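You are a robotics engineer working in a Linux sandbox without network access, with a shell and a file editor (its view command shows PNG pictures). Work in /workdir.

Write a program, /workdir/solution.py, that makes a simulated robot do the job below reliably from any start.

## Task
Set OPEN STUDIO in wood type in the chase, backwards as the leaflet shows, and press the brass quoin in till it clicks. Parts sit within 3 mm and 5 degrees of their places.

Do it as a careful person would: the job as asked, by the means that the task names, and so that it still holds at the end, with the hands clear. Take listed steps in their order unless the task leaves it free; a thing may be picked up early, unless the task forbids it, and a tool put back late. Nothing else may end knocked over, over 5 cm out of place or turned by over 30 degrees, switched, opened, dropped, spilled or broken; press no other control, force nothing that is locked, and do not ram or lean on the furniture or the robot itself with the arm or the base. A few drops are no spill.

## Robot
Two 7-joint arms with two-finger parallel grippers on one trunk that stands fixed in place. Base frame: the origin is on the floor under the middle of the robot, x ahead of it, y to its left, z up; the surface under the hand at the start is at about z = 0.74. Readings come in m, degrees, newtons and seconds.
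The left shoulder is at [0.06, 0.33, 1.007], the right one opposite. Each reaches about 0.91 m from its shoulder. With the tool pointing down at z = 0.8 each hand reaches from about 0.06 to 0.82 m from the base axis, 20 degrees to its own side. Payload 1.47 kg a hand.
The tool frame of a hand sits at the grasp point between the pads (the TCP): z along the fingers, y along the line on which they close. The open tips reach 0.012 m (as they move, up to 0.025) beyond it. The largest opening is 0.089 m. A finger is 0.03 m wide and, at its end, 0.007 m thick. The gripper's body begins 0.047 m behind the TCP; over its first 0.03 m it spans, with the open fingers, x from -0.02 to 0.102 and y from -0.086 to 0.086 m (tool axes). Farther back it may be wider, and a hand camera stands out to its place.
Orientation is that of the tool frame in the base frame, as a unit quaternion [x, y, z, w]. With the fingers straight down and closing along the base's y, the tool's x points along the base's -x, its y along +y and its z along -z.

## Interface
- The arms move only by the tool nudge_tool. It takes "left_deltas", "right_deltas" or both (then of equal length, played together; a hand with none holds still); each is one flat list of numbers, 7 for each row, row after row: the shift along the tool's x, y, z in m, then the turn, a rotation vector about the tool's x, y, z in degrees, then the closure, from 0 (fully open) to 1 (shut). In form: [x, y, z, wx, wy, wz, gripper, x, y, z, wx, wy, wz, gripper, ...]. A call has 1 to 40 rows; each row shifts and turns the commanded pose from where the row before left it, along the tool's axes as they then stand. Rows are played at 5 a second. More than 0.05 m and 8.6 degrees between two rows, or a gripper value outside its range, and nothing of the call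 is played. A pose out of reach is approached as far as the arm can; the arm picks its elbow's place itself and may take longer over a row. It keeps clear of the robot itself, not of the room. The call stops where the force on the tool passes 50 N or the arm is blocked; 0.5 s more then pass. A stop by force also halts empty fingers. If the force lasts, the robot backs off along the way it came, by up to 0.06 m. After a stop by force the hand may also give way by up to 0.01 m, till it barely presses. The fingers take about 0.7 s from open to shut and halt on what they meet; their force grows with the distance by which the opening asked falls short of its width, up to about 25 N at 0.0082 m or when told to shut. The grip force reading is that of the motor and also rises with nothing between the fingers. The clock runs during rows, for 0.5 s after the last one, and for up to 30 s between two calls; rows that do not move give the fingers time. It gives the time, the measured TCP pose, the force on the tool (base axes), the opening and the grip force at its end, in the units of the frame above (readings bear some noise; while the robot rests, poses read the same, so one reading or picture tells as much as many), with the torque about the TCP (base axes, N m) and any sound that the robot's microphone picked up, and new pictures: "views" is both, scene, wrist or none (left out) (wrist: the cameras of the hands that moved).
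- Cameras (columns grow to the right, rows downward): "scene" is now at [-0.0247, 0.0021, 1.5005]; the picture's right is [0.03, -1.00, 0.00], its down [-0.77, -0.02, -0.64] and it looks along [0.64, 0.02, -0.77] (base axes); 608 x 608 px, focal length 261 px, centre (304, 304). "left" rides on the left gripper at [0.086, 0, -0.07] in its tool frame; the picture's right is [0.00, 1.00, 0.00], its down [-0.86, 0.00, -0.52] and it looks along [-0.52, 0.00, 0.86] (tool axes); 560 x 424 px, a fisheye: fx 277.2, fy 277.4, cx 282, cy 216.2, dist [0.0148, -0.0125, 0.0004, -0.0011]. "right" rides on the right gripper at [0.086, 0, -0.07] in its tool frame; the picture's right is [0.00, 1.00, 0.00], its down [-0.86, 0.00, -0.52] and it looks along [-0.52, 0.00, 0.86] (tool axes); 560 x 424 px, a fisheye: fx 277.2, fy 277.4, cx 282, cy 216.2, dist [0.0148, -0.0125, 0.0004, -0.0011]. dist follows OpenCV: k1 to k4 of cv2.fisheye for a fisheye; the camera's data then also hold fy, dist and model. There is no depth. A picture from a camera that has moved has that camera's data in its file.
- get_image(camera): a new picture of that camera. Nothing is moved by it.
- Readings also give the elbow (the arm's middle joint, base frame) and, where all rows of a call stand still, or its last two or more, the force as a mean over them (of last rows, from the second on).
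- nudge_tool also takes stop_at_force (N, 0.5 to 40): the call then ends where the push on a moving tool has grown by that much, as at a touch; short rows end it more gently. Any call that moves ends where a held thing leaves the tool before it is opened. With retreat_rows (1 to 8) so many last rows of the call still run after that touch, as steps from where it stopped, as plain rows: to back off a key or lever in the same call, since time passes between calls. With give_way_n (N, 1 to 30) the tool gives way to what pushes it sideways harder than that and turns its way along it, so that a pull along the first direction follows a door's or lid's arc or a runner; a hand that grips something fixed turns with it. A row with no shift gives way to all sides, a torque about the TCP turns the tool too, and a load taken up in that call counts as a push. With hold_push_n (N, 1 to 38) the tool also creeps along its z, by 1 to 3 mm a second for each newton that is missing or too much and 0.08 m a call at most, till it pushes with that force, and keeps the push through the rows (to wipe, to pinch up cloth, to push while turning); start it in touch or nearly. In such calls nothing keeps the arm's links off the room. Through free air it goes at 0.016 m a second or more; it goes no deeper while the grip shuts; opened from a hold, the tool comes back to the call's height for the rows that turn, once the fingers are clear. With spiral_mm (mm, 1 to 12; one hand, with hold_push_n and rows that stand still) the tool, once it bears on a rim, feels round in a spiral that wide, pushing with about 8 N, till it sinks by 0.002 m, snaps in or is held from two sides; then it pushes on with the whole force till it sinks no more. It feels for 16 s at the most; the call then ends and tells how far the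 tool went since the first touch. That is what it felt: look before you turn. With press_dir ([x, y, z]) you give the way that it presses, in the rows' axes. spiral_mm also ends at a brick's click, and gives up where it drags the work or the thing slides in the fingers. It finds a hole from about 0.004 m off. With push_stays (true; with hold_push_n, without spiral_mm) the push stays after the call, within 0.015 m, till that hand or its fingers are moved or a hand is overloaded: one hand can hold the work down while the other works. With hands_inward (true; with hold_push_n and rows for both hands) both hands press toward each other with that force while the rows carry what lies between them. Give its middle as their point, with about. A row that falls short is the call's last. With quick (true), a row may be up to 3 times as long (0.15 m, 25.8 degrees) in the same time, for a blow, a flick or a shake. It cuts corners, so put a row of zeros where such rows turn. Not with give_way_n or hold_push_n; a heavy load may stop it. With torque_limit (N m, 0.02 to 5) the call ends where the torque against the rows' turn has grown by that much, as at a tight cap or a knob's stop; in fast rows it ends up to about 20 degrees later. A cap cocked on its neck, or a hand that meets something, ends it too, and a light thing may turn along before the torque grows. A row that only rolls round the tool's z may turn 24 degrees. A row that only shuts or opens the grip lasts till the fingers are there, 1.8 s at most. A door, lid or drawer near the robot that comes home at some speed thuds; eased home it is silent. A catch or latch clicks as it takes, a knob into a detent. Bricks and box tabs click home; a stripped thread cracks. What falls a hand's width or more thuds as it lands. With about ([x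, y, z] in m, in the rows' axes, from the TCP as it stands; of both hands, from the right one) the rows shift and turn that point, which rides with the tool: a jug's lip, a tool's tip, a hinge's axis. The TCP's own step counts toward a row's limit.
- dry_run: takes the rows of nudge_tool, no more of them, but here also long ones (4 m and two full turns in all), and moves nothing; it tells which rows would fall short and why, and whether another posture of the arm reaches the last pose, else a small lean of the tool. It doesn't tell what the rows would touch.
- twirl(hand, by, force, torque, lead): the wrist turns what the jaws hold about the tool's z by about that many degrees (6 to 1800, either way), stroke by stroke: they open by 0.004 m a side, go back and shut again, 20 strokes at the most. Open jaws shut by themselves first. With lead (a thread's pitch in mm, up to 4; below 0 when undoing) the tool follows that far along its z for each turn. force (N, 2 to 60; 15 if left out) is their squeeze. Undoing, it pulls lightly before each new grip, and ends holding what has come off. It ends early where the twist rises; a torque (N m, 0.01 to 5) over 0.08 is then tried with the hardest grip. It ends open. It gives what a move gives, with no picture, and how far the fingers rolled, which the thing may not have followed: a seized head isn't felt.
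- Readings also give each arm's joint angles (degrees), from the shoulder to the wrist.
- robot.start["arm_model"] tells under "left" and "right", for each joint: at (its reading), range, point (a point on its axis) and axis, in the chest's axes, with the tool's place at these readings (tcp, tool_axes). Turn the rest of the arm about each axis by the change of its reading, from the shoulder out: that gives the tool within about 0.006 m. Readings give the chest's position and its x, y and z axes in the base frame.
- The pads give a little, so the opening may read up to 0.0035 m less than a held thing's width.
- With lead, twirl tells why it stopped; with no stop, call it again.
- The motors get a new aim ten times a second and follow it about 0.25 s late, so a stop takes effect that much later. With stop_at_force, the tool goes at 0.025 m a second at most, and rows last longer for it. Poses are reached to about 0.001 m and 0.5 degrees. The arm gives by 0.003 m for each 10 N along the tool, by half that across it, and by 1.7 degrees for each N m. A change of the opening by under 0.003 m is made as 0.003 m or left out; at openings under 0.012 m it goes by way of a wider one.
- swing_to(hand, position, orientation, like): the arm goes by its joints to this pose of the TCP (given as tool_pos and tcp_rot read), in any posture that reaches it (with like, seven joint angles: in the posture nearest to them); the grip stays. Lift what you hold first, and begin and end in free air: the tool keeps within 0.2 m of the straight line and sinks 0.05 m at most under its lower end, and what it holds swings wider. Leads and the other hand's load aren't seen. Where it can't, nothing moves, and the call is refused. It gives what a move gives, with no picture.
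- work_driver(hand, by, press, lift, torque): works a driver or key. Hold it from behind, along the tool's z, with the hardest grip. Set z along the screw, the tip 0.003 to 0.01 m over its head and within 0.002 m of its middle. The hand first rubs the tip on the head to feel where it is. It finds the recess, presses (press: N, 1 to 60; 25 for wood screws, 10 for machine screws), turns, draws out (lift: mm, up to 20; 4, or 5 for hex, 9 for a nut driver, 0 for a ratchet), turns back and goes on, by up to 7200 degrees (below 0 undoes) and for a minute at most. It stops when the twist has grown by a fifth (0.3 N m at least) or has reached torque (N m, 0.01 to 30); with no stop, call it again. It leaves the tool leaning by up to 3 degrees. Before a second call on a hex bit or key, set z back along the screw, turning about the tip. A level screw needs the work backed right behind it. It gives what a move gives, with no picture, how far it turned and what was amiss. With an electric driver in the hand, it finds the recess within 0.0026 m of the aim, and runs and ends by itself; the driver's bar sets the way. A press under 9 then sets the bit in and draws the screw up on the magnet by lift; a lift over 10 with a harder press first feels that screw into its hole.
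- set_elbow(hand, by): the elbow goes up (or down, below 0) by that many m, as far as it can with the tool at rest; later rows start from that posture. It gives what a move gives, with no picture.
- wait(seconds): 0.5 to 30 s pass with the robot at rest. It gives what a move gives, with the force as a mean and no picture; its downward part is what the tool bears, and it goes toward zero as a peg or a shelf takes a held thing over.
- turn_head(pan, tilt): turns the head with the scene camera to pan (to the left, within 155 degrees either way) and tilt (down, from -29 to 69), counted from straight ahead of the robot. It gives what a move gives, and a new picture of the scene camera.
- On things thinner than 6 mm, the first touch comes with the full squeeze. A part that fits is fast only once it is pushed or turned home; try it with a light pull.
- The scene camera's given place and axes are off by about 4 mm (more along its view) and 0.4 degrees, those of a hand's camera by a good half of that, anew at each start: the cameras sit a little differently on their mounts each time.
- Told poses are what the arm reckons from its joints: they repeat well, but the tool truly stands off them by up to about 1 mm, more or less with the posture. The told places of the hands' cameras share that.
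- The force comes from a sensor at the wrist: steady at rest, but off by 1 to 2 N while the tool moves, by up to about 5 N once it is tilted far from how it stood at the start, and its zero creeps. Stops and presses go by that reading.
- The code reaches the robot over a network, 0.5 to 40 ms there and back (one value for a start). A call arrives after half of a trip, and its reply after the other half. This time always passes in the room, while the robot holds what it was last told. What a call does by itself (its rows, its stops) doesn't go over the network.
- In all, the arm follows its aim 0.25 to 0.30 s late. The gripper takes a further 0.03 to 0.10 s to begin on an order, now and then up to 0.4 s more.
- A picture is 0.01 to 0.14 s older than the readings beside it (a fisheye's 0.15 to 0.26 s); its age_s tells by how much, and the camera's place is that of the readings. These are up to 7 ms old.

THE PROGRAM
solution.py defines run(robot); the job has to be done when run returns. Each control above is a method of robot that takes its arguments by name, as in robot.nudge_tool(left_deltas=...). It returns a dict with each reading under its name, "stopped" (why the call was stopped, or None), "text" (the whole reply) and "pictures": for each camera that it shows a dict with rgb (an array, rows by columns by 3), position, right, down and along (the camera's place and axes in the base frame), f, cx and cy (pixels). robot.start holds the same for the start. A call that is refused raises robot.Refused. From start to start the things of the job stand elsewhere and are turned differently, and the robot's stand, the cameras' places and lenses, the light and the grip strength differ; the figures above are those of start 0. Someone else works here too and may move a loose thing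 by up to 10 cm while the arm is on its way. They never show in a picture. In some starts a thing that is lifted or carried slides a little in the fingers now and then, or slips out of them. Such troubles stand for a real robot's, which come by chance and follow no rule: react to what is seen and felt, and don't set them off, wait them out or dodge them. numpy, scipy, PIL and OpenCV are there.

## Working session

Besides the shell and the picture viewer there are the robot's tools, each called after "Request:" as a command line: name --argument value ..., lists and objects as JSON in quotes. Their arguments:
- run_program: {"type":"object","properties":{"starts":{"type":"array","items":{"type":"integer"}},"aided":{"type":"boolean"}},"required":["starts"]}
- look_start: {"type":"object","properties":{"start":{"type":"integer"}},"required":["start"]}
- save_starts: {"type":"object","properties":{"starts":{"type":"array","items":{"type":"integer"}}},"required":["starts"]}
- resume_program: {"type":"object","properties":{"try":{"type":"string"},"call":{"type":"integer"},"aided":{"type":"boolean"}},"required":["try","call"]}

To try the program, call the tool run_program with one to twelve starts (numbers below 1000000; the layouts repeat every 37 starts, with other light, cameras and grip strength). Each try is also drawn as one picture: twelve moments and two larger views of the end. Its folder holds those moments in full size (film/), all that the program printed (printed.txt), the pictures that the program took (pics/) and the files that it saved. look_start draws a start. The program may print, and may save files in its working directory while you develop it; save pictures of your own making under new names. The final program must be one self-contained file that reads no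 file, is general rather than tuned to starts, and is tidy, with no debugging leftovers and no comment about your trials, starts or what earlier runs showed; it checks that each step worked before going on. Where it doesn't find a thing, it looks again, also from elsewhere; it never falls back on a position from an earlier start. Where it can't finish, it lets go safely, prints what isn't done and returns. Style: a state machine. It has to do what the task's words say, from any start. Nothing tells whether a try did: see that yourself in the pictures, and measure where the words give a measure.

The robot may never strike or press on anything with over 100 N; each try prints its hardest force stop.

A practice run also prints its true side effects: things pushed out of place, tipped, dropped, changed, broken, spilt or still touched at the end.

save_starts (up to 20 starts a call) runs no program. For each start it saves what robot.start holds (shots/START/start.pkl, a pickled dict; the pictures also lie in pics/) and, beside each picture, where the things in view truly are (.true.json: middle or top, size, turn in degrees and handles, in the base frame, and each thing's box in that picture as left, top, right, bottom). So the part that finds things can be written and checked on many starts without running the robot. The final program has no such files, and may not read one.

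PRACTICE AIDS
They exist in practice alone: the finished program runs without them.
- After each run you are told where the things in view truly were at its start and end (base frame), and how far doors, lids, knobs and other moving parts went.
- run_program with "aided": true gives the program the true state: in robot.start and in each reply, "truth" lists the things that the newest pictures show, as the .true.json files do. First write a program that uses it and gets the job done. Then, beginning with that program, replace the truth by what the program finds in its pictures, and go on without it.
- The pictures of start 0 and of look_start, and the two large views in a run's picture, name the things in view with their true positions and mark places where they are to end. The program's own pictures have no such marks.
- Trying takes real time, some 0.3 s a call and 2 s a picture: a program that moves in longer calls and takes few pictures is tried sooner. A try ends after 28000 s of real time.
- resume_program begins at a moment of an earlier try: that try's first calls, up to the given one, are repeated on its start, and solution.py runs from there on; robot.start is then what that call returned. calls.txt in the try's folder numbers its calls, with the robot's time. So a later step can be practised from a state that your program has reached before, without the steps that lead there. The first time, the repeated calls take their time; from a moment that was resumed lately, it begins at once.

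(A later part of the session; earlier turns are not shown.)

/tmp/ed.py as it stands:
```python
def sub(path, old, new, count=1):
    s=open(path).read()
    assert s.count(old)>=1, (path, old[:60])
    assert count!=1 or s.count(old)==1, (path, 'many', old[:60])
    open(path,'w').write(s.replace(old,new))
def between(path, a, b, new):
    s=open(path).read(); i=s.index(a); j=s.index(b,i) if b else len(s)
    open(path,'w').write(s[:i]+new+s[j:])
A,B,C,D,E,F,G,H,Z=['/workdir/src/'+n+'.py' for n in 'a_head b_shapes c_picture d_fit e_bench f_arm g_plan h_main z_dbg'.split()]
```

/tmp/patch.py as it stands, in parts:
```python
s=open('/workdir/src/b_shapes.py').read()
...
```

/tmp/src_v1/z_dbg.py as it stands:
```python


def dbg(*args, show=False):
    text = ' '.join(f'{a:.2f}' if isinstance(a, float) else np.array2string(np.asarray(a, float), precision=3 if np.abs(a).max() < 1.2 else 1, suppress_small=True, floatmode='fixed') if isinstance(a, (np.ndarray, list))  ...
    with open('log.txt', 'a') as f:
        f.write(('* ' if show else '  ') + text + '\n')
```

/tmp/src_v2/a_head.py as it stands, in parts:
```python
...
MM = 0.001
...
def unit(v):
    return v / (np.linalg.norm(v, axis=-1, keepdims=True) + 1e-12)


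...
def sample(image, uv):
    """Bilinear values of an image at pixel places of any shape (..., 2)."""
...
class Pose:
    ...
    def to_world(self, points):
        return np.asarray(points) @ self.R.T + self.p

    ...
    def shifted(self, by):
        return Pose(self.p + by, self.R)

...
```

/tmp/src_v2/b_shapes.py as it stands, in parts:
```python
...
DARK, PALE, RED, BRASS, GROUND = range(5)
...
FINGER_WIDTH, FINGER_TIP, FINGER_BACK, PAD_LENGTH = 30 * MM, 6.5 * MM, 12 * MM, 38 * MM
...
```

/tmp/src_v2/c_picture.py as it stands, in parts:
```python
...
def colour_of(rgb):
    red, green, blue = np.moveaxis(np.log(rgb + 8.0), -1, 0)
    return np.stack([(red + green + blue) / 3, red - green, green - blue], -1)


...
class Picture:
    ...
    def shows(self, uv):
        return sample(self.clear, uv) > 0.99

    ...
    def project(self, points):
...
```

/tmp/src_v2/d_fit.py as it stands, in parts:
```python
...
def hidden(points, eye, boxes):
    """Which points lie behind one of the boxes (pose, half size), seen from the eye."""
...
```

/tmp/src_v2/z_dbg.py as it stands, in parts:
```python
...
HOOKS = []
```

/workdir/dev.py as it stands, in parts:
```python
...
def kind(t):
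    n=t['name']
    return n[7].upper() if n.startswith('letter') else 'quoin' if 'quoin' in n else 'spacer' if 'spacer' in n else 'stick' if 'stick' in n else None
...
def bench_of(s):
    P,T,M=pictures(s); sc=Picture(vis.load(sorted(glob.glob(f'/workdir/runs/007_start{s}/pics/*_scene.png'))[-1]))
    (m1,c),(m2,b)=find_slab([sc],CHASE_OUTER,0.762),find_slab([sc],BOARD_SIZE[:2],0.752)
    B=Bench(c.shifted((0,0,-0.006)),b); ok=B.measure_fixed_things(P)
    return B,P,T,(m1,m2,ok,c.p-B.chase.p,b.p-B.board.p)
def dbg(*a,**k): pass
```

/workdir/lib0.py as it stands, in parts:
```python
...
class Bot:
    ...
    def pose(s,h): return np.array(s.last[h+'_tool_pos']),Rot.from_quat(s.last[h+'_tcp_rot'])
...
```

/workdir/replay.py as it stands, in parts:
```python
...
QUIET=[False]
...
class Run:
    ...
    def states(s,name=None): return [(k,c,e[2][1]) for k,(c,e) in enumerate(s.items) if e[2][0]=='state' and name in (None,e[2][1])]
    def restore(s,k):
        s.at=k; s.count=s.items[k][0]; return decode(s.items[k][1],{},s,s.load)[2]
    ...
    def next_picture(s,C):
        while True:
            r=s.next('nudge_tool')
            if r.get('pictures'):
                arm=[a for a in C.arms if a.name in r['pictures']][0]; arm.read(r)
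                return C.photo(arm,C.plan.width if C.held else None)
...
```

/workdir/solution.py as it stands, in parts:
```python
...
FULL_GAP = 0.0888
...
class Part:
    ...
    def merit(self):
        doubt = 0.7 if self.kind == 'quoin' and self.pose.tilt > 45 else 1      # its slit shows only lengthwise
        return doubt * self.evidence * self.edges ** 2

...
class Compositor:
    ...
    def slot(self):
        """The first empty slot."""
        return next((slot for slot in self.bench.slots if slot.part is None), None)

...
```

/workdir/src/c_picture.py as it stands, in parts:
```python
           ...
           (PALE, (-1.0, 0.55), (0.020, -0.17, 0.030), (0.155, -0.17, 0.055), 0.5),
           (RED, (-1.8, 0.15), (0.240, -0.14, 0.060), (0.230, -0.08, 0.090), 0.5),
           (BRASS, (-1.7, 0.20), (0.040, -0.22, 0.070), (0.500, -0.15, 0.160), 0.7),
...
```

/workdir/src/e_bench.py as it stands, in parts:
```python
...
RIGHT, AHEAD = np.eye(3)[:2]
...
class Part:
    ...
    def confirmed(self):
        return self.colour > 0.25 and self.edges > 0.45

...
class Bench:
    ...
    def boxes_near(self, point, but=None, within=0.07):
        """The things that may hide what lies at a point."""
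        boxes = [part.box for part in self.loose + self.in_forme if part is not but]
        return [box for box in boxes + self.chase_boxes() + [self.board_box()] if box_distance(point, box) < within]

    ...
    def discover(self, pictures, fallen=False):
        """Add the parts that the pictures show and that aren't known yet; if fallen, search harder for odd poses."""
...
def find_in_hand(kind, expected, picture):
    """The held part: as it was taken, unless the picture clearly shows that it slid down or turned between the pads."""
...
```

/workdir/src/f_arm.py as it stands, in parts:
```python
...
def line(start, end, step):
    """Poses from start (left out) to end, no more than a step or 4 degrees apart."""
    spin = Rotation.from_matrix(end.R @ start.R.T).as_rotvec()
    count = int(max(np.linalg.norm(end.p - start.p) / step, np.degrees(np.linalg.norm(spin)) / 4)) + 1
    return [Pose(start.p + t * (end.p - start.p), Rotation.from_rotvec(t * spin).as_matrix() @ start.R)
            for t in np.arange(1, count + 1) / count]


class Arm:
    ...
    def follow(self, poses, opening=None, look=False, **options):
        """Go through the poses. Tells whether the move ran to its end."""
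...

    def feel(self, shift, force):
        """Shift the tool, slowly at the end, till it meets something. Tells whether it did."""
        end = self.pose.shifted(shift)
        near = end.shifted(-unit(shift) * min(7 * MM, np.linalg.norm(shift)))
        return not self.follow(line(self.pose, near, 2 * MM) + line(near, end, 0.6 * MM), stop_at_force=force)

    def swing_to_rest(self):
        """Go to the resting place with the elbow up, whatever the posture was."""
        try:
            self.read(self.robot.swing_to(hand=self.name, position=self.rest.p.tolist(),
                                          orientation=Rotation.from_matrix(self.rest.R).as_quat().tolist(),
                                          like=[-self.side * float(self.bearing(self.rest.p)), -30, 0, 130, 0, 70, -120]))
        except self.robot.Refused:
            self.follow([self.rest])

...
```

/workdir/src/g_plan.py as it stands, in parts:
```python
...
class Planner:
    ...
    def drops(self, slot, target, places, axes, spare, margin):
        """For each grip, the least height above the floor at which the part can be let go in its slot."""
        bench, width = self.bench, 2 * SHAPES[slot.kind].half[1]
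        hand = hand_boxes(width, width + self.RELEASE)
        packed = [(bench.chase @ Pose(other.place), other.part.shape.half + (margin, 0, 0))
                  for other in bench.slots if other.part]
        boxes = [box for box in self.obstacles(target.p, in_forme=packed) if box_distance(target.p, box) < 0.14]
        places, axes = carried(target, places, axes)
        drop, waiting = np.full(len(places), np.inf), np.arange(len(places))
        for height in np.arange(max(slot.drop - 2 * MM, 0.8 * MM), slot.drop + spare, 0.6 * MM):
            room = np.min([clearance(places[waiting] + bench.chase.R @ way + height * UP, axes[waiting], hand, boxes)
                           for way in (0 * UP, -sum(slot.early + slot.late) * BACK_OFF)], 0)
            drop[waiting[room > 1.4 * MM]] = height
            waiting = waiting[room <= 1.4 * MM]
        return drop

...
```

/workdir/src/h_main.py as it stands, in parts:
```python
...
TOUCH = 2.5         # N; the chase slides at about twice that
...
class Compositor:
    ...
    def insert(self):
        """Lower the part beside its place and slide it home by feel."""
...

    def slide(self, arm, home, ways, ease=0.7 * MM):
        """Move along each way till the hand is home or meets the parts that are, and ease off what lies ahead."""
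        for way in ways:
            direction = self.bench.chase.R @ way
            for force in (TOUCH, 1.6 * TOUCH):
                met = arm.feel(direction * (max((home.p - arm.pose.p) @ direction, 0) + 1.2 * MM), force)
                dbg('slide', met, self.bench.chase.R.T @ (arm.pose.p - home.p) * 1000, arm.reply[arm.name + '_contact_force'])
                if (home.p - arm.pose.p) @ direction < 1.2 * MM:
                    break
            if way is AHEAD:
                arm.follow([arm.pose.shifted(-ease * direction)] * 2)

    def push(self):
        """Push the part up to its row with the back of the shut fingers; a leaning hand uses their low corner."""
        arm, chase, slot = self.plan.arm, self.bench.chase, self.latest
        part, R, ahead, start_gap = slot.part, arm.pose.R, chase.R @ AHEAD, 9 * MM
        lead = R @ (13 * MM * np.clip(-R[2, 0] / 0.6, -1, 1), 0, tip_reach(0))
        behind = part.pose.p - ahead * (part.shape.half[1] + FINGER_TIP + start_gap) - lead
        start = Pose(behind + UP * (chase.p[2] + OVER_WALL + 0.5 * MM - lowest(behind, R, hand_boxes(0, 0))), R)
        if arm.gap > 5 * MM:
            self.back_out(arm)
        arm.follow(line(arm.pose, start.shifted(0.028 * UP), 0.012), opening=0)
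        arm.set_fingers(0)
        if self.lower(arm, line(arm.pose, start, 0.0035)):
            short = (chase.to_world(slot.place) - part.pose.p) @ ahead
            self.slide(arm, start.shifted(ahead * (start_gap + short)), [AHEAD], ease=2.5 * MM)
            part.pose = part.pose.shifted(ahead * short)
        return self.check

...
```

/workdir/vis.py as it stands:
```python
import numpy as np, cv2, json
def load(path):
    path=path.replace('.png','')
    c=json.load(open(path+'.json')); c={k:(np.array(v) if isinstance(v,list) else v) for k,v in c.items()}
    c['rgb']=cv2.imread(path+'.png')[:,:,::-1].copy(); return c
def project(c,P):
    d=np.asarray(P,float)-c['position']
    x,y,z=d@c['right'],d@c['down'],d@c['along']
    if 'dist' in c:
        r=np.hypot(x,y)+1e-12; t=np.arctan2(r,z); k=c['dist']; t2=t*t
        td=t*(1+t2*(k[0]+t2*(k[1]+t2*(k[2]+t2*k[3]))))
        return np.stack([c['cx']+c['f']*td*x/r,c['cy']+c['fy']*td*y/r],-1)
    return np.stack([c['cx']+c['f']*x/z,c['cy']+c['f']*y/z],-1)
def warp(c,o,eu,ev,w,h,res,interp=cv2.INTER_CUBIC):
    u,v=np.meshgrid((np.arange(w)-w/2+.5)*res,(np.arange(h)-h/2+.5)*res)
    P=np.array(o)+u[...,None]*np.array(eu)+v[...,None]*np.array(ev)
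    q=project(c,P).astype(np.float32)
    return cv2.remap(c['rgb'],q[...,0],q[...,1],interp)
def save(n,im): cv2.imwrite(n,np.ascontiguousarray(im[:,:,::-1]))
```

Request:
run_program --starts '[0,5,8,9]'

```text
start 0: the program ran to its end; ended at 801 s after 316 calls; force stops 0; side effects: none; picture: runs/010_start0/film.png
truly, at the start (base frame, m): wooden spacer middle [0.476, 0.289, 0.749], turned 68.0 degrees; letter o type middle [0.473, -0.32, 0.752], turned -79.0 degrees; letter p type middle [0.746, 0.142, 0.764], turned -171.0 degrees; letter e type middle [0.68, -0.275, 0.764], turned 33.0 degrees; letter n type middle [0.457, 0.066, 0.752], turned 35.0 degrees; wooden spacer middle [0.711, -0.069, 0.761], turned -111.0 degrees; furniture stick middle [0.651, 0.272, 0.761], turned 177.0 degrees; letter s type middle [0.436, 0.197, 0.752], turned -126.0 degrees; letter t type middle [0.675, -0.328, 0.764], turned -88.0 degrees; letter u type middle [0.528, -0.18, 0.764], turned 70.0 degrees; letter d type middle [0.438, -0.063, 0.752], turned -15.0 degrees; letter i type middle [0.638, -0.122, 0.764], turned 130.0 degrees; letter o type middle [0.619, 0.371, 0.764], turned 63.0 degrees; furniture stick middle [0.774, -0.191, 0.761], turned 116.0 degrees; spring quoin middle [0.766, 0.027, 0.763], turned -107.0 degrees; iron chase middle [0.59, 0.03, 0.759], turned -90.0 degrees
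truly, at the end (base frame, m): wooden spacer middle [0.636, 0.097, 0.765], turned -90.0 degrees; letter o type middle [0.58, 0.092, 0.768], turned -90.0 degrees; letter p type middle [0.636, 0.016, 0.768], turned -90.0 degrees; letter e type middle [0.636, 0.042, 0.768], turned -90.0 degrees; letter n type middle [0.636, 0.071, 0.768], turned 90.0 degrees; wooden spacer middle [0.637, -0.039, 0.765], turned -90.0 degrees; furniture stick middle [0.608, 0.03, 0.765], turned 90.0 degrees; letter s type middle [0.581, -0.037, 0.768], turned -90.0 degrees; letter t type middle [0.581, -0.01, 0.768], turned -90.0 degrees; letter u type middle [0.58, 0.018, 0.768], turned -90.0 degrees; letter d type middle [0.58, 0.047, 0.768], turned -90.0 degrees; letter i type middle [0.58, 0.069, 0.768], turned 90.0 degrees; letter o type middle [0.637, -0.014, 0.768], turned -90.0 degrees; furniture stick middle [0.552, 0.03, 0.765], turned -90.0 degrees; spring quoin middle [0.534, 0.03, 0.767], turned 90.0 degrees; watercolour block middle [0.53, -0.5, 0.748], turned -105.0 degrees
The forme is set and the quoin has clicked.

start 5: the program ran to its end; ended at 916 s after 352 calls; force stops 0; side effects: none; picture: runs/010_start5/film.png
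truly, at the start (base frame, m): wooden spacer middle [0.682, 0.267, 0.761], turned -2.0 degrees; letter o type middle [0.636, -0.33, 0.764], turned 176.0 degrees; letter p type middle [0.854, 0.116, 0.764], turned 134.0 degrees; letter e type middle [0.71, 0.089, 0.764], turned -152.0 degrees; letter n type middle [0.575, 0.215, 0.752], turned -141.0 degrees; wooden spacer middle [0.745, -0.214, 0.761], turned -101.0 degrees; furniture stick middle [0.776, 0.262, 0.761], turned 116.0 degrees; letter s type middle [0.577, 0.105, 0.752], turned -13.0 degrees; letter t type middle [0.829, -0.304, 0.764], turned 169.0 degrees; letter u type middle [0.544, -0.166, 0.752], turned 12.0 degrees; letter d type middle [0.575, 0.276, 0.752], turned -173.0 degrees; letter i type middle [0.555, -0.414, 0.752], turned -27.0 degrees; letter o type middle [0.548, -0.046, 0.752], turned -6.0 degrees; furniture stick middle [0.717, -0.403, 0.761], turned 73.0 degrees; spring quoin middle [0.852, -0.025, 0.763], turned 98.0 degrees; iron chase middle [0.69, -0.07, 0.759], turned -90.0 degrees
truly, at the end (base frame, m): wooden spacer middle [0.737, -0.001, 0.765], turned 90.0 degrees; letter o type middle [0.737, -0.114, 0.768], turned 90.0 degrees; letter p type middle [0.737, -0.084, 0.768], turned -90.0 degrees; letter e type middle [0.737, -0.057, 0.768], turned -90.0 degrees; letter n type middle [0.737, -0.029, 0.768], turned 90.0 degrees; wooden spacer middle [0.737, -0.139, 0.765], turned -90.0 degrees; furniture stick middle [0.653, -0.069, 0.765], turned 90.0 degrees; letter s type middle [0.681, -0.137, 0.768], turned -90.0 degrees; letter t type middle [0.681, -0.11, 0.768], turned -90.0 degrees; letter u type middle [0.681, -0.082, 0.768], turned -90.0 degrees; letter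 d type middle [0.681, -0.053, 0.768], turned -90.0 degrees; letter i type middle [0.681, -0.031, 0.768], turned 90.0 degrees; letter o type middle [0.681, -0.007, 0.768], turned -90.0 degrees; furniture stick middle [0.709, -0.069, 0.765], turned -90.0 degrees; spring quoin middle [0.635, -0.07, 0.767], turned -90.0 degrees; watercolour block middle [0.63, -0.6, 0.748], turned -105.0 degrees
The forme is set and the quoin has clicked.

start 8: the program ran to its end; ended at 840 s after 331 calls; force stops 0; side effects: none; picture: runs/010_start8/film.png
truly, at the start (base frame, m): wooden spacer middle [0.557, 0.149, 0.761], turned 69.0 degrees; letter o type middle [0.401, -0.258, 0.752], turned -51.0 degrees; letter p type middle [0.426, 0.334, 0.752], turned -175.0 degrees; letter e type middle [0.606, -0.157, 0.764], turned 112.0 degrees; letter n type middle [0.435, 0.248, 0.758], turned -142.0 degrees; wooden spacer middle [0.461, -0.359, 0.761], turned 177.0 degrees; furniture stick middle [0.721, 0.248, 0.761], turned -70.0 degrees; letter s type middle [0.546, 0.364, 0.764], turned -82.0 degrees; letter t type middle [0.694, 0.015, 0.764], turned -97.0 degrees; letter u type middle [0.593, -0.285, 0.764], turned -15.0 degrees; letter d type middle [0.407, 0.101, 0.752], turned -75.0 degrees; letter i type middle [0.415, -0.177, 0.752], turned -116.0 degrees; letter o type middle [0.534, 0.204, 0.764], turned -25.0 degrees; furniture stick middle [0.547, -0.317, 0.761], turned 95.0 degrees; spring quoin middle [0.704, -0.217, 0.763], turned 46.0 degrees; iron chase middle [0.54, -0.02, 0.759], turned -90.0 degrees
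truly, at the end (base frame, m): wooden spacer middle [0.587, 0.047, 0.765], turned -90.0 degrees; letter o type middle [0.587, -0.064, 0.768], turned 90.0 degrees; letter p type middle [0.587, -0.034, 0.768], turned -90.0 degrees; letter e type middle [0.587, -0.008, 0.768], turned -90.0 degrees; letter n type middle [0.587, 0.021, 0.768], turned -90.0 degrees; wooden spacer middle [0.586, -0.089, 0.765], turned -90.0 degrees; furniture stick middle [0.503, -0.02, 0.765], turned 90.0 degrees; letter s type middle [0.53, -0.086, 0.768], turned 90.0 degrees; letter t type middle [0.531, -0.06, 0.768], turned -90.0 degrees; letter u type middle [0.531, -0.032, 0.768], turned -90.0 degrees; letter d type middle [0.531, -0.002, 0.768], turned -90.0 degrees; letter i type middle [0.531, 0.02, 0.768], turned -90.0 degrees; letter o type middle [0.531, 0.043, 0.768], turned -90.0 degrees; furniture stick middle [0.559, -0.019, 0.765], turned -90.0 degrees; spring quoin middle [0.484, -0.02, 0.767], turned -90.0 degrees; watercolour block middle [0.48, -0.55, 0.748], turned -105.0 degrees
The forme is set and the quoin has clicked.

start 9: the program ran to its end; ended at 765 s after 306 calls; force stops 0; side effects: none; picture: runs/010_start9/film.png
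truly, at the start (base frame, m): wooden spacer middle [0.633, 0.253, 0.761], turned 63.0 degrees; letter o type middle [0.558, -0.518, 0.764], turned 14.0 degrees; letter p type middle [0.697, -0.086, 0.764], turned -48.0 degrees; letter e type middle [0.47, -0.319, 0.764], turned -98.0 degrees; letter n type middle [0.424, -0.022, 0.752], turned 89.0 degrees; wooden spacer middle [0.724, -0.153, 0.761], turned 16.0 degrees; furniture stick middle [0.473, 0.262, 0.761], turned -155.0 degrees; letter s type middle [0.445, 0.067, 0.76], turned -85.0 degrees; letter t type middle [0.391, -0.352, 0.752], turned 26.0 degrees; letter u type middle [0.7, -0.376, 0.764], turned -19.0 degrees; letter d type middle [0.687, 0.15, 0.764], turned -36.0 degrees; letter i type middle [0.504, -0.505, 0.764], turned 97.0 degrees; letter o type middle [0.39, 0.134, 0.752], turned -49.0 degrees; furniture stick middle [0.643, -0.278, 0.761], turned 28.0 degrees; spring quoin middle [0.48, -0.377, 0.763], turned -97.0 degrees; iron chase middle [0.54, -0.12, 0.759], turned -90.0 degrees
truly, at the end (base frame, m): wooden spacer middle [0.587, -0.189, 0.765], turned 90.0 degrees; letter o type middle [0.587, -0.163, 0.768], turned 90.0 degrees; letter p type middle [0.587, -0.134, 0.768], turned -90.0 degrees; letter e type middle [0.587, -0.107, 0.768], turned -90.0 degrees; letter n type middle [0.587, -0.078, 0.768], turned 90.0 degrees; wooden spacer middle [0.587, -0.052, 0.765], turned 90.0 degrees; furniture stick middle [0.503, -0.121, 0.765], turned 90.0 degrees; letter s type middle [0.531, -0.186, 0.768], turned 90.0 degrees; letter t type middle [0.531, -0.16, 0.768], turned -90.0 degrees; letter u type middle [0.531, -0.132, 0.768], turned -90.0 degrees; letter d type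 middle [0.531, -0.102, 0.768], turned -90.0 degrees; letter i type middle [0.531, -0.08, 0.768], turned 90.0 degrees; letter o type middle [0.531, -0.057, 0.768], turned -90.0 degrees; furniture stick middle [0.559, -0.119, 0.765], turned -90.0 degrees; spring quoin middle [0.484, -0.12, 0.767], turned 90.0 degrees; watercolour block middle [0.48, -0.65, 0.748], turned -105.0 degrees
The forme is set and the quoin has clicked.
```

```bash
cd /workdir; cat > /tmp/key.sh <<'E'
for r in "$@"; do echo "== $r"; grep '^\*' /workdir/runs/$r/log.txt | grep -vE '^\* +forme .* (0\.[3-9][0-9]|1\.00) (0\.[6-9][0-9]|1\.00)$' | awk '/^\* plan/ && !/rest/ {printf "%s%s(%s %.1f) ", "", $3, substr($4,1,1), $5; next} {print ""; print}' | grep -v '^$' | cut -c1-230; echo; done
E
sh /tmp/key.sh 010_start0 010_start5 010_start8 010_start9; for r in 010_start0 010_start5; do awk '/^  push/{p=1} /^  check/{p=0} p&&/slide/' runs/$r/log.txt | cut -c1-70 | head -34; echo; done
```

```text
== 010_start0
* chase [0.590 0.030 0.756] found O D O T I N U E S P stick spacer spacer stick quoin
spacer(r 2.3) O(l 0.1) P(l 1.1) 
* plan E right 5.64 [ 0.680 -0.276  0.764] tool [-56.9  -0.0   0.0] tip [ 0.0  0.0 -4.5] rest
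E(r 0.4) N(l 0.1) 
* plan spacer left 6.59 [0.476 0.289 0.749] tool [157.6  -0.0   0.0] tip [ 0.0  0.0 -4.0] rest
spacer(l 1.5) stick(l 2.2) S(l 0.1) T(r 0.1) U(r 0.1) D(r 0.1) I(r 0.3) O(r 2.4) 
* plan stick right 9.89 [ 0.774 -0.192  0.761] tool [-64.1   0.0  12.0] tip [ 0.0  0.0 -2.5] rest
stick(r 2.2) 
* plan quoin left 8.48 [0.766 0.026 0.763] tool [162.6 -22.5   0.0] tip [ 0.000  0.000 -0.500] rest
quoin(l 1.4) 
* touch [0.679 0.560 0.725]
* heard: snap
* push 22 [ 0.979  0.460 -0.475] [-10.3   7.0  21.4] 1

== 010_start5
* chase [ 0.690 -0.070  0.756] found E D I U O S N O T P stick spacer spacer stick quoin
spacer(r 1.6) O(r 0.9) 
* plan P left 11.08 [0.854 0.116 0.764] tool [134.0 -45.0  -0.0] tip [-6.0  0.0  3.0] rest
P(r 1.1) E(r 2.8) N(l 3.4) 
*   forme N [-1.081  0.153] -0.22 0.21 0.76
* around 4 D I U O S T stick spacer stick quoin
* plan spacer left 10.25 [0.682 0.267 0.761] tool [-92.3   0.0   0.0] tip [ 0.0  0.0 -4.0] rest
spacer(r 3.8) stick(r 3.1) S(r 0.4) 
* in hand [0.186 0.027 0.065] [-0.1 -1.5 -0.1] 0.23 0.68 chase True [0.129 0.338] -90.29
T(r 2.3) 
* drop inf
T(r 0.1) 
* drop inf
T(r 0.1) U(r 0.1) D(l 1.8) I(r 0.7) 
* in hand [ 0.376 -0.015  0.030] [ 0.027  0.406 -0.018] 0.25 0.65 chase True [ 0.177 -0.577] -90.05
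O(r 0.8) stick(l 5.2) 
* plan quoin right 10.78 [ 0.852 -0.025  0.763] tool [-172.1  -45.0    0.0] tip [ 0.0 -4.0  4.0] rest
quoin(r 1.4) 
*   forme quoin [-0.2 -1.5] 0.10 0.58 0.52
* touch [ 0.437 -0.193  1.165]
* heard: snap
* push 22 [ 0.537 -0.393 -0.335] [-9.2 -5.6 21.4] 1

== 010_start8
* chase [ 0.541 -0.020  0.756] found P S D O N/17 U I E O T spacer spacer stick stick quoin
spacer(r 0.1) O(r 0.1) P(l 0.1) E(r 0.1) N(r 0.6) spacer(l 1.5) stick(r 2.2) S(l 0.1) 
* drop inf
S(l 0.1) 
* drop inf
S(l 0.1) T(l 1.4) U(r 0.1) D(r 0.1) I(r 0.3) 
* drop inf
I(r 0.3) O(l 0.5) stick(l 2.5) quoin(r 1.4) 
*   forme quoin [ 0.5 -1.6] 0.12 0.77 0.49
* touch [0.5 0.0 1.5]
* heard: snap
* push 22 [0.672 0.140 0.222] [-6.7 -6.8 21.6] 1

== 010_start9
* chase [ 0.539 -0.120  0.756] found T O O E N I S/26 U D P stick stick spacer spacer quoin
spacer(l 1.4) O(r 0.1) P(r 0.6) E(r 0.1) 
* plan N right 5.20 [ 0.424 -0.022  0.751] tool [178.9  -0.0  -0.0] tip [ 0.0  0.0 -4.5] rest
N(r 0.1) spacer(r 3.7) stick(r 2.2) S(r 1.1) T(r 0.1) U(r 0.7) D(l 0.5) I(r 0.3) O(r 0.5) stick(l 2.2) quoin(r 1.4) 
*   forme quoin [-0.1 -1.5] 0.48 0.78 0.59
* touch [ 0.5 -0.0  1.5]
* heard: snap
* push 22 [0.671 0.099 0.095] [-8.9 -4.2 21.6] 1

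  slide True [ 0.118 -0.237 -0.142] [-1.000 -0.200  0.200]
  slide True [  0.8 -20.6  -0.1] [-0.200 -0.200 -0.300]
  slide True [ 0.7 -4.7  0.2] [-1.000  0.000  0.100]
  slide False [-0.158 -0.075 -0.024] [-1.8 -0.1  0.3]
  slide True [  0.1 -18.8  -0.2] [ 0.100 -0.400  0.000]
  slide True [ 0.1 -7.5 -0.1] [ 0.800 -0.200  1.100]
  slide True [-0.042 -0.691  0.661] [-1.100  0.100 -0.400]
  slide True [ 0.106 -0.237  0.209] [-1.100  0.400 -0.900]
  slide True [-0.230  0.022 -0.321] [-1.2  0.3 -0.9]
  slide True [  0.0 -19.6  -0.1] [ 0.000  0.700 -0.600]
  slide True [-0.6 -4.6 -0.1] [-1.4  0.1 -0.4]
  slide True [ -0.1 -21.6   0.0] [ 0.100 -0.300  0.200]
  slide True [-0.4 -1.9  0.0] [-0.500  0.200  0.500]
  slide True [ 0.4 -4.8 -0.0] [-0.400  0.000  1.000]
  slide True [ 0.3 -4.8  0.1] [-0.600 -0.400  0.900]
  slide True [ 0.1 -5.2 -0.1] [0.100 0.100 0.700]
  slide True [-0.2 -5.0 -0.0] [-1.000  0.200  0.300]
  slide True [-0.3 -5.4 -0.1] [ 0.200 -0.300  0.800]
  slide True [-1.0 -2.2 -0.1] [-1.100 -0.600  1.000]
  slide True [-0.2 -4.3 -0.4] [-0.700 -0.400  1.100]
  slide True [-0.4 -4.1 -0.1] [-1.100 -0.300  1.100]
  slide True [-0.555 -0.602  0.260] [-1.0 -0.2  1.2]

  slide True [-0.779 -0.148  1.143] [-0.800 -0.100  0.200]
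  slide True [  0.1 -12.0   0.1] [-0.200 -0.400  0.100]
  slide True [ 0.3 -4.1 -0.1] [-0.700  0.200  0.700]
  slide True [ 0.2 -2.3  0.0] [-0.400 -0.100  0.300]
  slide True [-0.7 -2.1  0.1] [-0.500 -0.300  0.400]
  slide True [-0.261  0.048 -0.411] [-0.600 -0.200  0.200]
  slide True [ 0.682  0.575 -0.209] [-0.800  0.200  0.400]
  slide True [-0.829  0.400  0.945] [-0.800  0.000  0.200]
  slide True [ 0.224 -0.443 -0.869] [-0.200  0.000  0.100]
  slide True [-0.4 -4.0  0.5] [-0.500 -0.100  0.400]
  slide True [-0.2 -3.9  0.6] [-1.2  0.1  0.4]
  slide True [ -0.3 -19.7   0.2] [ 0.100 -0.300  0.400]
  slide True [-0.7 -1.9 -0.0] [-0.200  0.100  0.700]
  slide True [ -0.3 -17.3   0.2] [-0.100 -0.400  0.300]
  slide True [ -0.1 -13.2   0.1] [ 0.000 -0.300  0.800]
  slide True [ 0.3 -6.3  0.1] [ 0.200 -0.200  0.200]
  slide True [-0.1 -4.4  0.2] [-0.700 -0.100  0.400]
  slide True [-0.2 -4.6 -0.9] [-1.100  0.000  0.800]
  slide True [ 0.0 -4.6 -0.9] [-1.5  0.1  0.8]
  slide True [ 0.0 -4.5  0.6] [-1.2 -0.2  0.5]
  slide True [ 0.0 -4.4  0.4] [-1.3 -0.1  0.6]
  slide True [ 0.7 -1.7  0.5] [-0.600 -0.100 -0.100]
  slide True [ 0.6 -1.6  0.5] [-1.000 -0.200  0.200]
  slide True [ 0.2 -4.5  0.1] [-0.900 -0.100  0.100]
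  slide True [ 0.1 -4.4  0.2] [-1.2 -0.5  0.1]
  slide True [-0.448 -0.401 -0.139] [-1.3 -0.4  1.1]
```

```bash
cd /workdir && cat > /tmp/v1.py <<'E'
import sys; sys.path.insert(0,'/workdir')
from replay import *
R=Run('010_start5'); ims=[]
ks=R.states('check'); cs=R.states('carry')
for k in (ks[4][0],cs[8][0],cs[13][0]):
    C=R.restore(k); pic=R.next_picture(C)
    pal=np.array([[0,0,0],[255,230,150],[200,40,30],[230,200,0],[90,140,90]])
    lab=np.einsum('kij,kc->ijc',pic.shares,pal).clip(0,255).astype(np.uint8)
    print(pic.standard)
    ims.append(np.vstack([pic.rgb[40:380,60:500],lab[40:380,60:500]]))
cv2.imwrite('/tmp/o.png',np.hstack(ims)[:,:,::-1])
E
python3 /tmp/v1.py
```

```text
[4.83 0.25 0.35]
[4.8  0.24 0.33]
[4.59 0.25 0.34]
```

View /tmp/o.png

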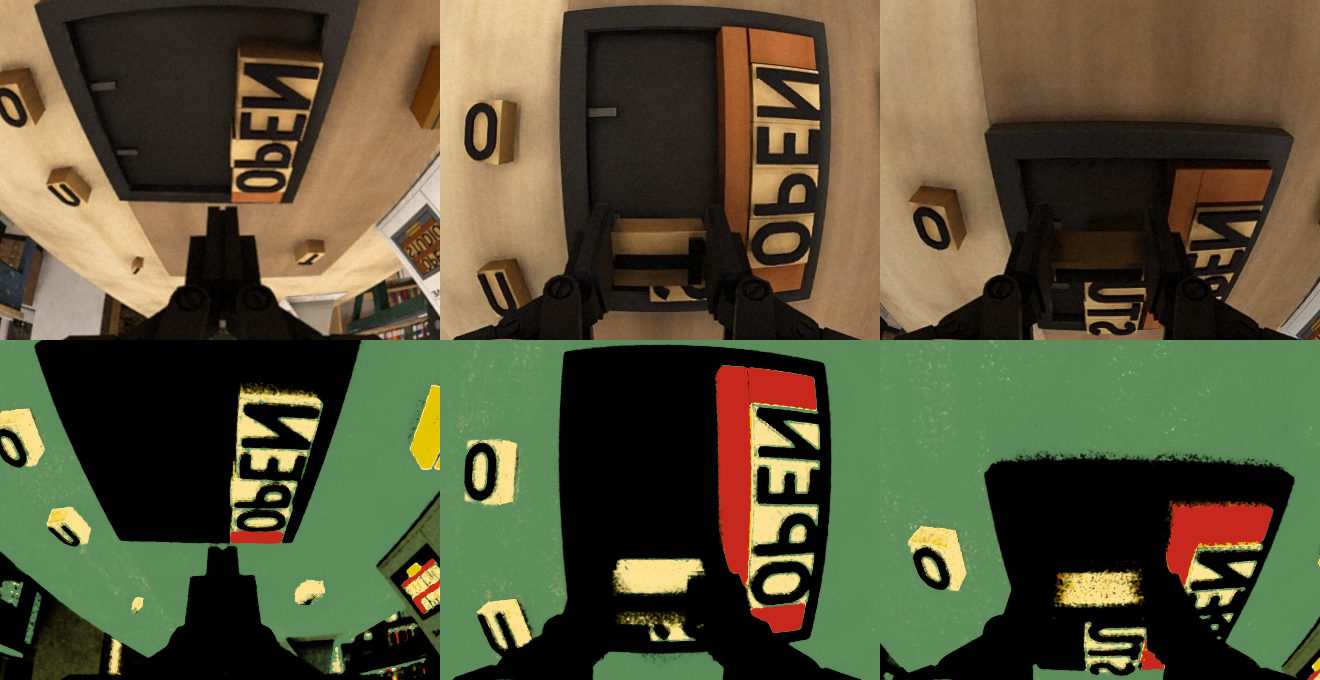

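```bash
cd /workdir && cat > /tmp/v2.py <<'E'
import sys; sys.path.insert(0,'/workdir')
from replay import *
QUIET[0]=True
data={m:[] for m in range(4)}
def grab(part,pic,boxes):
    sh=part.shape; P=part.pose.to_world(sh.spot); sight=part.pose.R.T@unit(pic.camera.p-part.pose.p)
    side=np.abs(sh.normal[:,2])<.5
    inner=(np.abs(sh.spot)<sh.half-np.array([.003,.003,.005])).sum(1)>=2
    ok=(sh.normal@sight>0.4)&inner&(side|(sh.material!=PALE))
    uv=pic.project(P); ok&=pic.shows(uv)&~hidden(P,pic.camera.p,boxes)
    col=colour_of(sample(pic.smooth,uv))-pic.standard
    for m in range(4): data[m].append(col[ok&(sh.material==m)])
for n in ('010_start5','010_start0','010_start8','010_start9','009_start10','009_start14'):
    R=Run(n)
    for k,c,_ in R.states('carry')[::2]:
        C=R.restore(k)
        try: pic=R.next_picture(C)
        except End: continue
        if C.plan.arm.gap<.005: continue
        part=find_in_hand(C.plan.part.kind,C.plan.arm.pose@C.held,pic)
        grab(part,pic,[])
        for p in C.bench.in_forme: grab(p,pic,C.bench.boxes_near(p.pose.p,but=p,within=.1)+[part.box])
for m in range(4):
    d=np.vstack(data[m]); print('material',m,len(d))
    for lo in np.arange(-2.6,0.2,0.3):
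        s=d[(d[:,0]>=lo)&(d[:,0]<lo+.3)]
        if len(s)>15: print('  %.1f'%(lo+.15),len(s),np.median(s[:,1:],0),(np.percentile(s[:,1:],84,0)-np.percentile(s[:,1:],16,0))/2)
E
python3 /tmp/v2.py
```

```text
material 0 11702
  -2.2 67 [-0.09 -0.23] [0.08 0.08]
  -1.9 338 [-0.09 -0.22] [0.06 0.09]
  -1.6 1802 [-0.09 -0.25] [0.05 0.07]
  -1.3 4704 [-0.09 -0.26] [0.04 0.06]
  -1.0 2854 [-0.11 -0.27] [0.05 0.08]
  -0.7 1434 [-0.13 -0.27] [0.04 0.06]
  -0.4 384 [-0.12 -0.23] [0.06 0.15]
  -0.1 102 [-0.01 -0.01] [0.01 0.03]
material 1 884
  -1.3 34 [0.32 0.4 ] [0.06 0.09]
  -1.0 115 [0.29 0.35] [0.08 0.06]
  -0.7 215 [0.17 0.3 ] [0.09 0.05]
  -0.4 244 [0.11 0.25] [0.03 0.04]
  -0.1 149 [0.07 0.2 ] [0.02 0.05]
  0.2 115 [0.04 0.16] [0.01 0.02]
material 2 1407
  -1.6 37 [0.35 0.12] [0.05 0.07]
  -1.3 83 [0.36 0.15] [0.05 0.1 ]
  -1.0 58 [0.35 0.2 ] [0.03 0.04]
  -0.7 139 [0.33 0.24] [0.03 0.08]
  -0.4 664 [0.3  0.27] [0.03 0.07]
  -0.1 416 [0.27 0.26] [0.02 0.06]
material 3 88
  -1.0 20 [0.15 0.58] [0.01 0.04]
  -0.7 20 [0.13 0.62] [0.02 0.04]
  -0.4 16 [0.12 0.6 ] [0.01 0.03]
```

```bash
cd /workdir && python3 - <<'E'
import sys; sys.path.insert(0,'/tmp')
from ed import *
sub(C,'''           (RED, (-1.8''','''           (PALE, (-1.6, -0.7), (0.120, -0.16, 0.055), (0.270, -0.10, 0.060), 0.3),
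           (RED, (-1.8''')
sub(E,'''        return self.colour > 0.25 and self.edges > 0.45''','''        return self.colour > 0.25 and self.edges > 0.45 or self.colour > 0.1 and self.edges > 0.65''')
sub(G,'other.part.shape.half + (margin, 0, 0))','other.part.shape.half + (margin, min(margin, 0), 0))')
between(F,'    def feel(self','    def swing_to_rest','''    def feel(self, shift, force):
        """Shift the tool, slowly at the end, till it meets something. Tells whether it did."""
        end = self.pose.shifted(shift)
        near = end.shifted(-unit(shift) * min(8 * MM, np.linalg.norm(shift)))
        return not self.follow(line(self.pose, near, 1.2 * MM) + line(near, end, 0.6 * MM), stop_at_force=force)

''')
between(H,'    def slide(self','    def push(self','''    def slide(self, arm, home, ways, within=1.2 * MM, ease=0.7 * MM):
        """Move along each way till the hand is about home or gets no further, and ease off what lies ahead."""
        for way in ways:
            direction = self.bench.chase.R @ way
            for force in (TOUCH, 1.3 * TOUCH, 1.6 * TOUCH, 1.6 * TOUCH):
                before = (home.p - arm.pose.p) @ direction
                met = arm.feel(direction * (max(before, 0) + 1.2 * MM), force)
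                dbg('slide', met, self.bench.chase.R.T @ (arm.pose.p - home.p) * 1000, arm.reply[arm.name + '_contact_force'])
                left = (home.p - arm.pose.p) @ direction
                if left < within or force > TOUCH and before - left < 0.7 * MM:
                    break
            if way is AHEAD:
                arm.follow([arm.pose.shifted(-ease * direction)] * 2)

''')
sub(H,'[AHEAD], ease=2.5 * MM)','[AHEAD], within=FINGER_BACK - FINGER_TIP, ease=2.5 * MM)')
E
cat > /tmp/det.py <<'E'
import sys,time; sys.path.insert(0,'/workdir')
from dev import *
for s in map(int,sys.argv[1:]):
    t0=time.time(); B,P,T,i=bench_of(s); B.discover(P); out=[]; used=set(); errs=[]
    for t in T:
        k=kind(t)
        if not k: continue
        d=[np.linalg.norm((p.pose.p-t['centre'])[:2]) for p in B.loose]; j=int(np.argmin(d)); p=B.loose[j]
        if d[j]>.012: out.append(f'MISSING {k}'); continue
        used.add(j); errs.append(d[j])
        if p.kind!=k or abs(p.pose.tilt-t['tilt'])>6 or d[j]>.003: out.append(f"{k}/{t['tilt']}->{p.kind}/{p.pose.tilt:.0f} {d[j]*1000:.1f}")
    out+=[f'FALSE {p.kind} {p.pose.p}' for j,p in enumerate(B.loose) if j not in used]
    print(s,'%.0fs'%(time.time()-t0),len(B.loose),'err %.1f'%(1000*max(errs)),'mincol %.2f minedge %.2f'%(min(p.colour for p in B.loose),min(p.edges for p in B.loose)),out,flush=True)
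E
(python3 /tmp/det.py 1 5 14 8 9 > /tmp/p1.txt 2>&1 &  python3 /tmp/det.py 11 12 15 17 3 > /tmp/p2.txt 2>&1; wait); cat /tmp/p1.txt /tmp/p2.txt | cut -c1-210
```

```text
1 26s 15 err 1.0 mincol 0.44 minedge 0.61 []
5 25s 15 err 0.7 mincol 0.46 minedge 0.62 []
14 30s 15 err 3.5 mincol 0.52 minedge 0.57 ['S/90->S/90 3.5']
8 25s 15 err 2.2 mincol 0.40 minedge 0.56 ['stick/0->stick/81 0.9']
9 28s 15 err 0.8 mincol 0.35 minedge 0.55 []
11 26s 15 err 1.9 mincol 0.50 minedge 0.56 []
12 25s 15 err 1.0 mincol 0.47 minedge 0.61 []
15 27s 15 err 0.9 mincol 0.49 minedge 0.62 []
17 25s 15 err 1.1 mincol 0.47 minedge 0.67 []
3 28s 15 err 1.4 mincol 0.47 minedge 0.63 []
```

```bash
cd /workdir && python3 - <<'E'
import sys; sys.path.insert(0,'/tmp')
from ed import *
sub(E,'''        doubt = 0.7 if self.kind == 'quoin' and self.pose.tilt > 45 else 1      # its slit shows only lengthwise
        return doubt * self.evidence * self.edges ** 2''','''        doubt = dict(quoin=0.7, stick=0.85, spacer=0.95).get(self.kind, 1) if self.pose.tilt > 45 else 1
        return doubt * self.evidence * self.edges ** 2''')
E
cat > src/y_fault.py <<'E'


FAULT = dict(rng=None, done=set())


def drop_hook(self, name):
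    if FAULT['rng'] is None:
        FAULT['rng'] = np.random.default_rng(int(abs(self.robot.start['left_tool_pos'][0]) * 1e4) + SEED)
    rng = FAULT['rng']
    if name == 'carry' and self.slot not in FAULT['done']:
        FAULT['done'].add(self.slot)
        if rng.random() < CHANCE.get(self.slot.kind, CHANCE['']):
            share, width = min(rng.random() * 1.3, 1), self.plan.width

            def fault(call, kw):
                if call != 'nudge_tool':
                    return kw
                self.robot.fault = None
                key = self.plan.arm.name + '_deltas'
                rows = np.array(kw[key]).reshape(-1, 7)[:34]
                k = int(share * (len(rows) - 1))
                rows = np.vstack([rows, np.zeros((6, 7))])[:k + 6]
                rows[:, 6] = 1
                rows[k:k + 2, 6] = 1 - (width + 0.004) / FULL_GAP
                rows[k + 3:, :6] = 0
                dbg('INJECT drop', self.slot.kind, share, show=True)
                return {**kw, key: rows.ravel().tolist()}
            self.robot.fault = fault
    if name == 'insert' and self.slot.kind == 'quoin' and 'quoin' not in FAULT['done']:
        FAULT['done'].add('quoin')
        off = rng.choice([-1, 1]) * rng.uniform(2, 3) * MM
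        self.held.p += self.plan.arm.pose.R.T @ self.bench.chase.R[:, 0] * off
        dbg('INJECT quoin offset', off * 1000, show=True)


SEED, CHANCE = 0, {'': 0.45, 'stick': 0.6, 'quoin': 0.6}
HOOKS.append(drop_hook)
E
cat > build_fault.sh <<'E'
cd /workdir && cat src/[a-h]_*.py src/z_dbg.py src/y_fault.py > solution.py && python3 -m py_compile solution.py && (python3 -m pyflakes solution.py 2>/dev/null; true)
E
sh build_fault.sh
```

```text
(no output)
```

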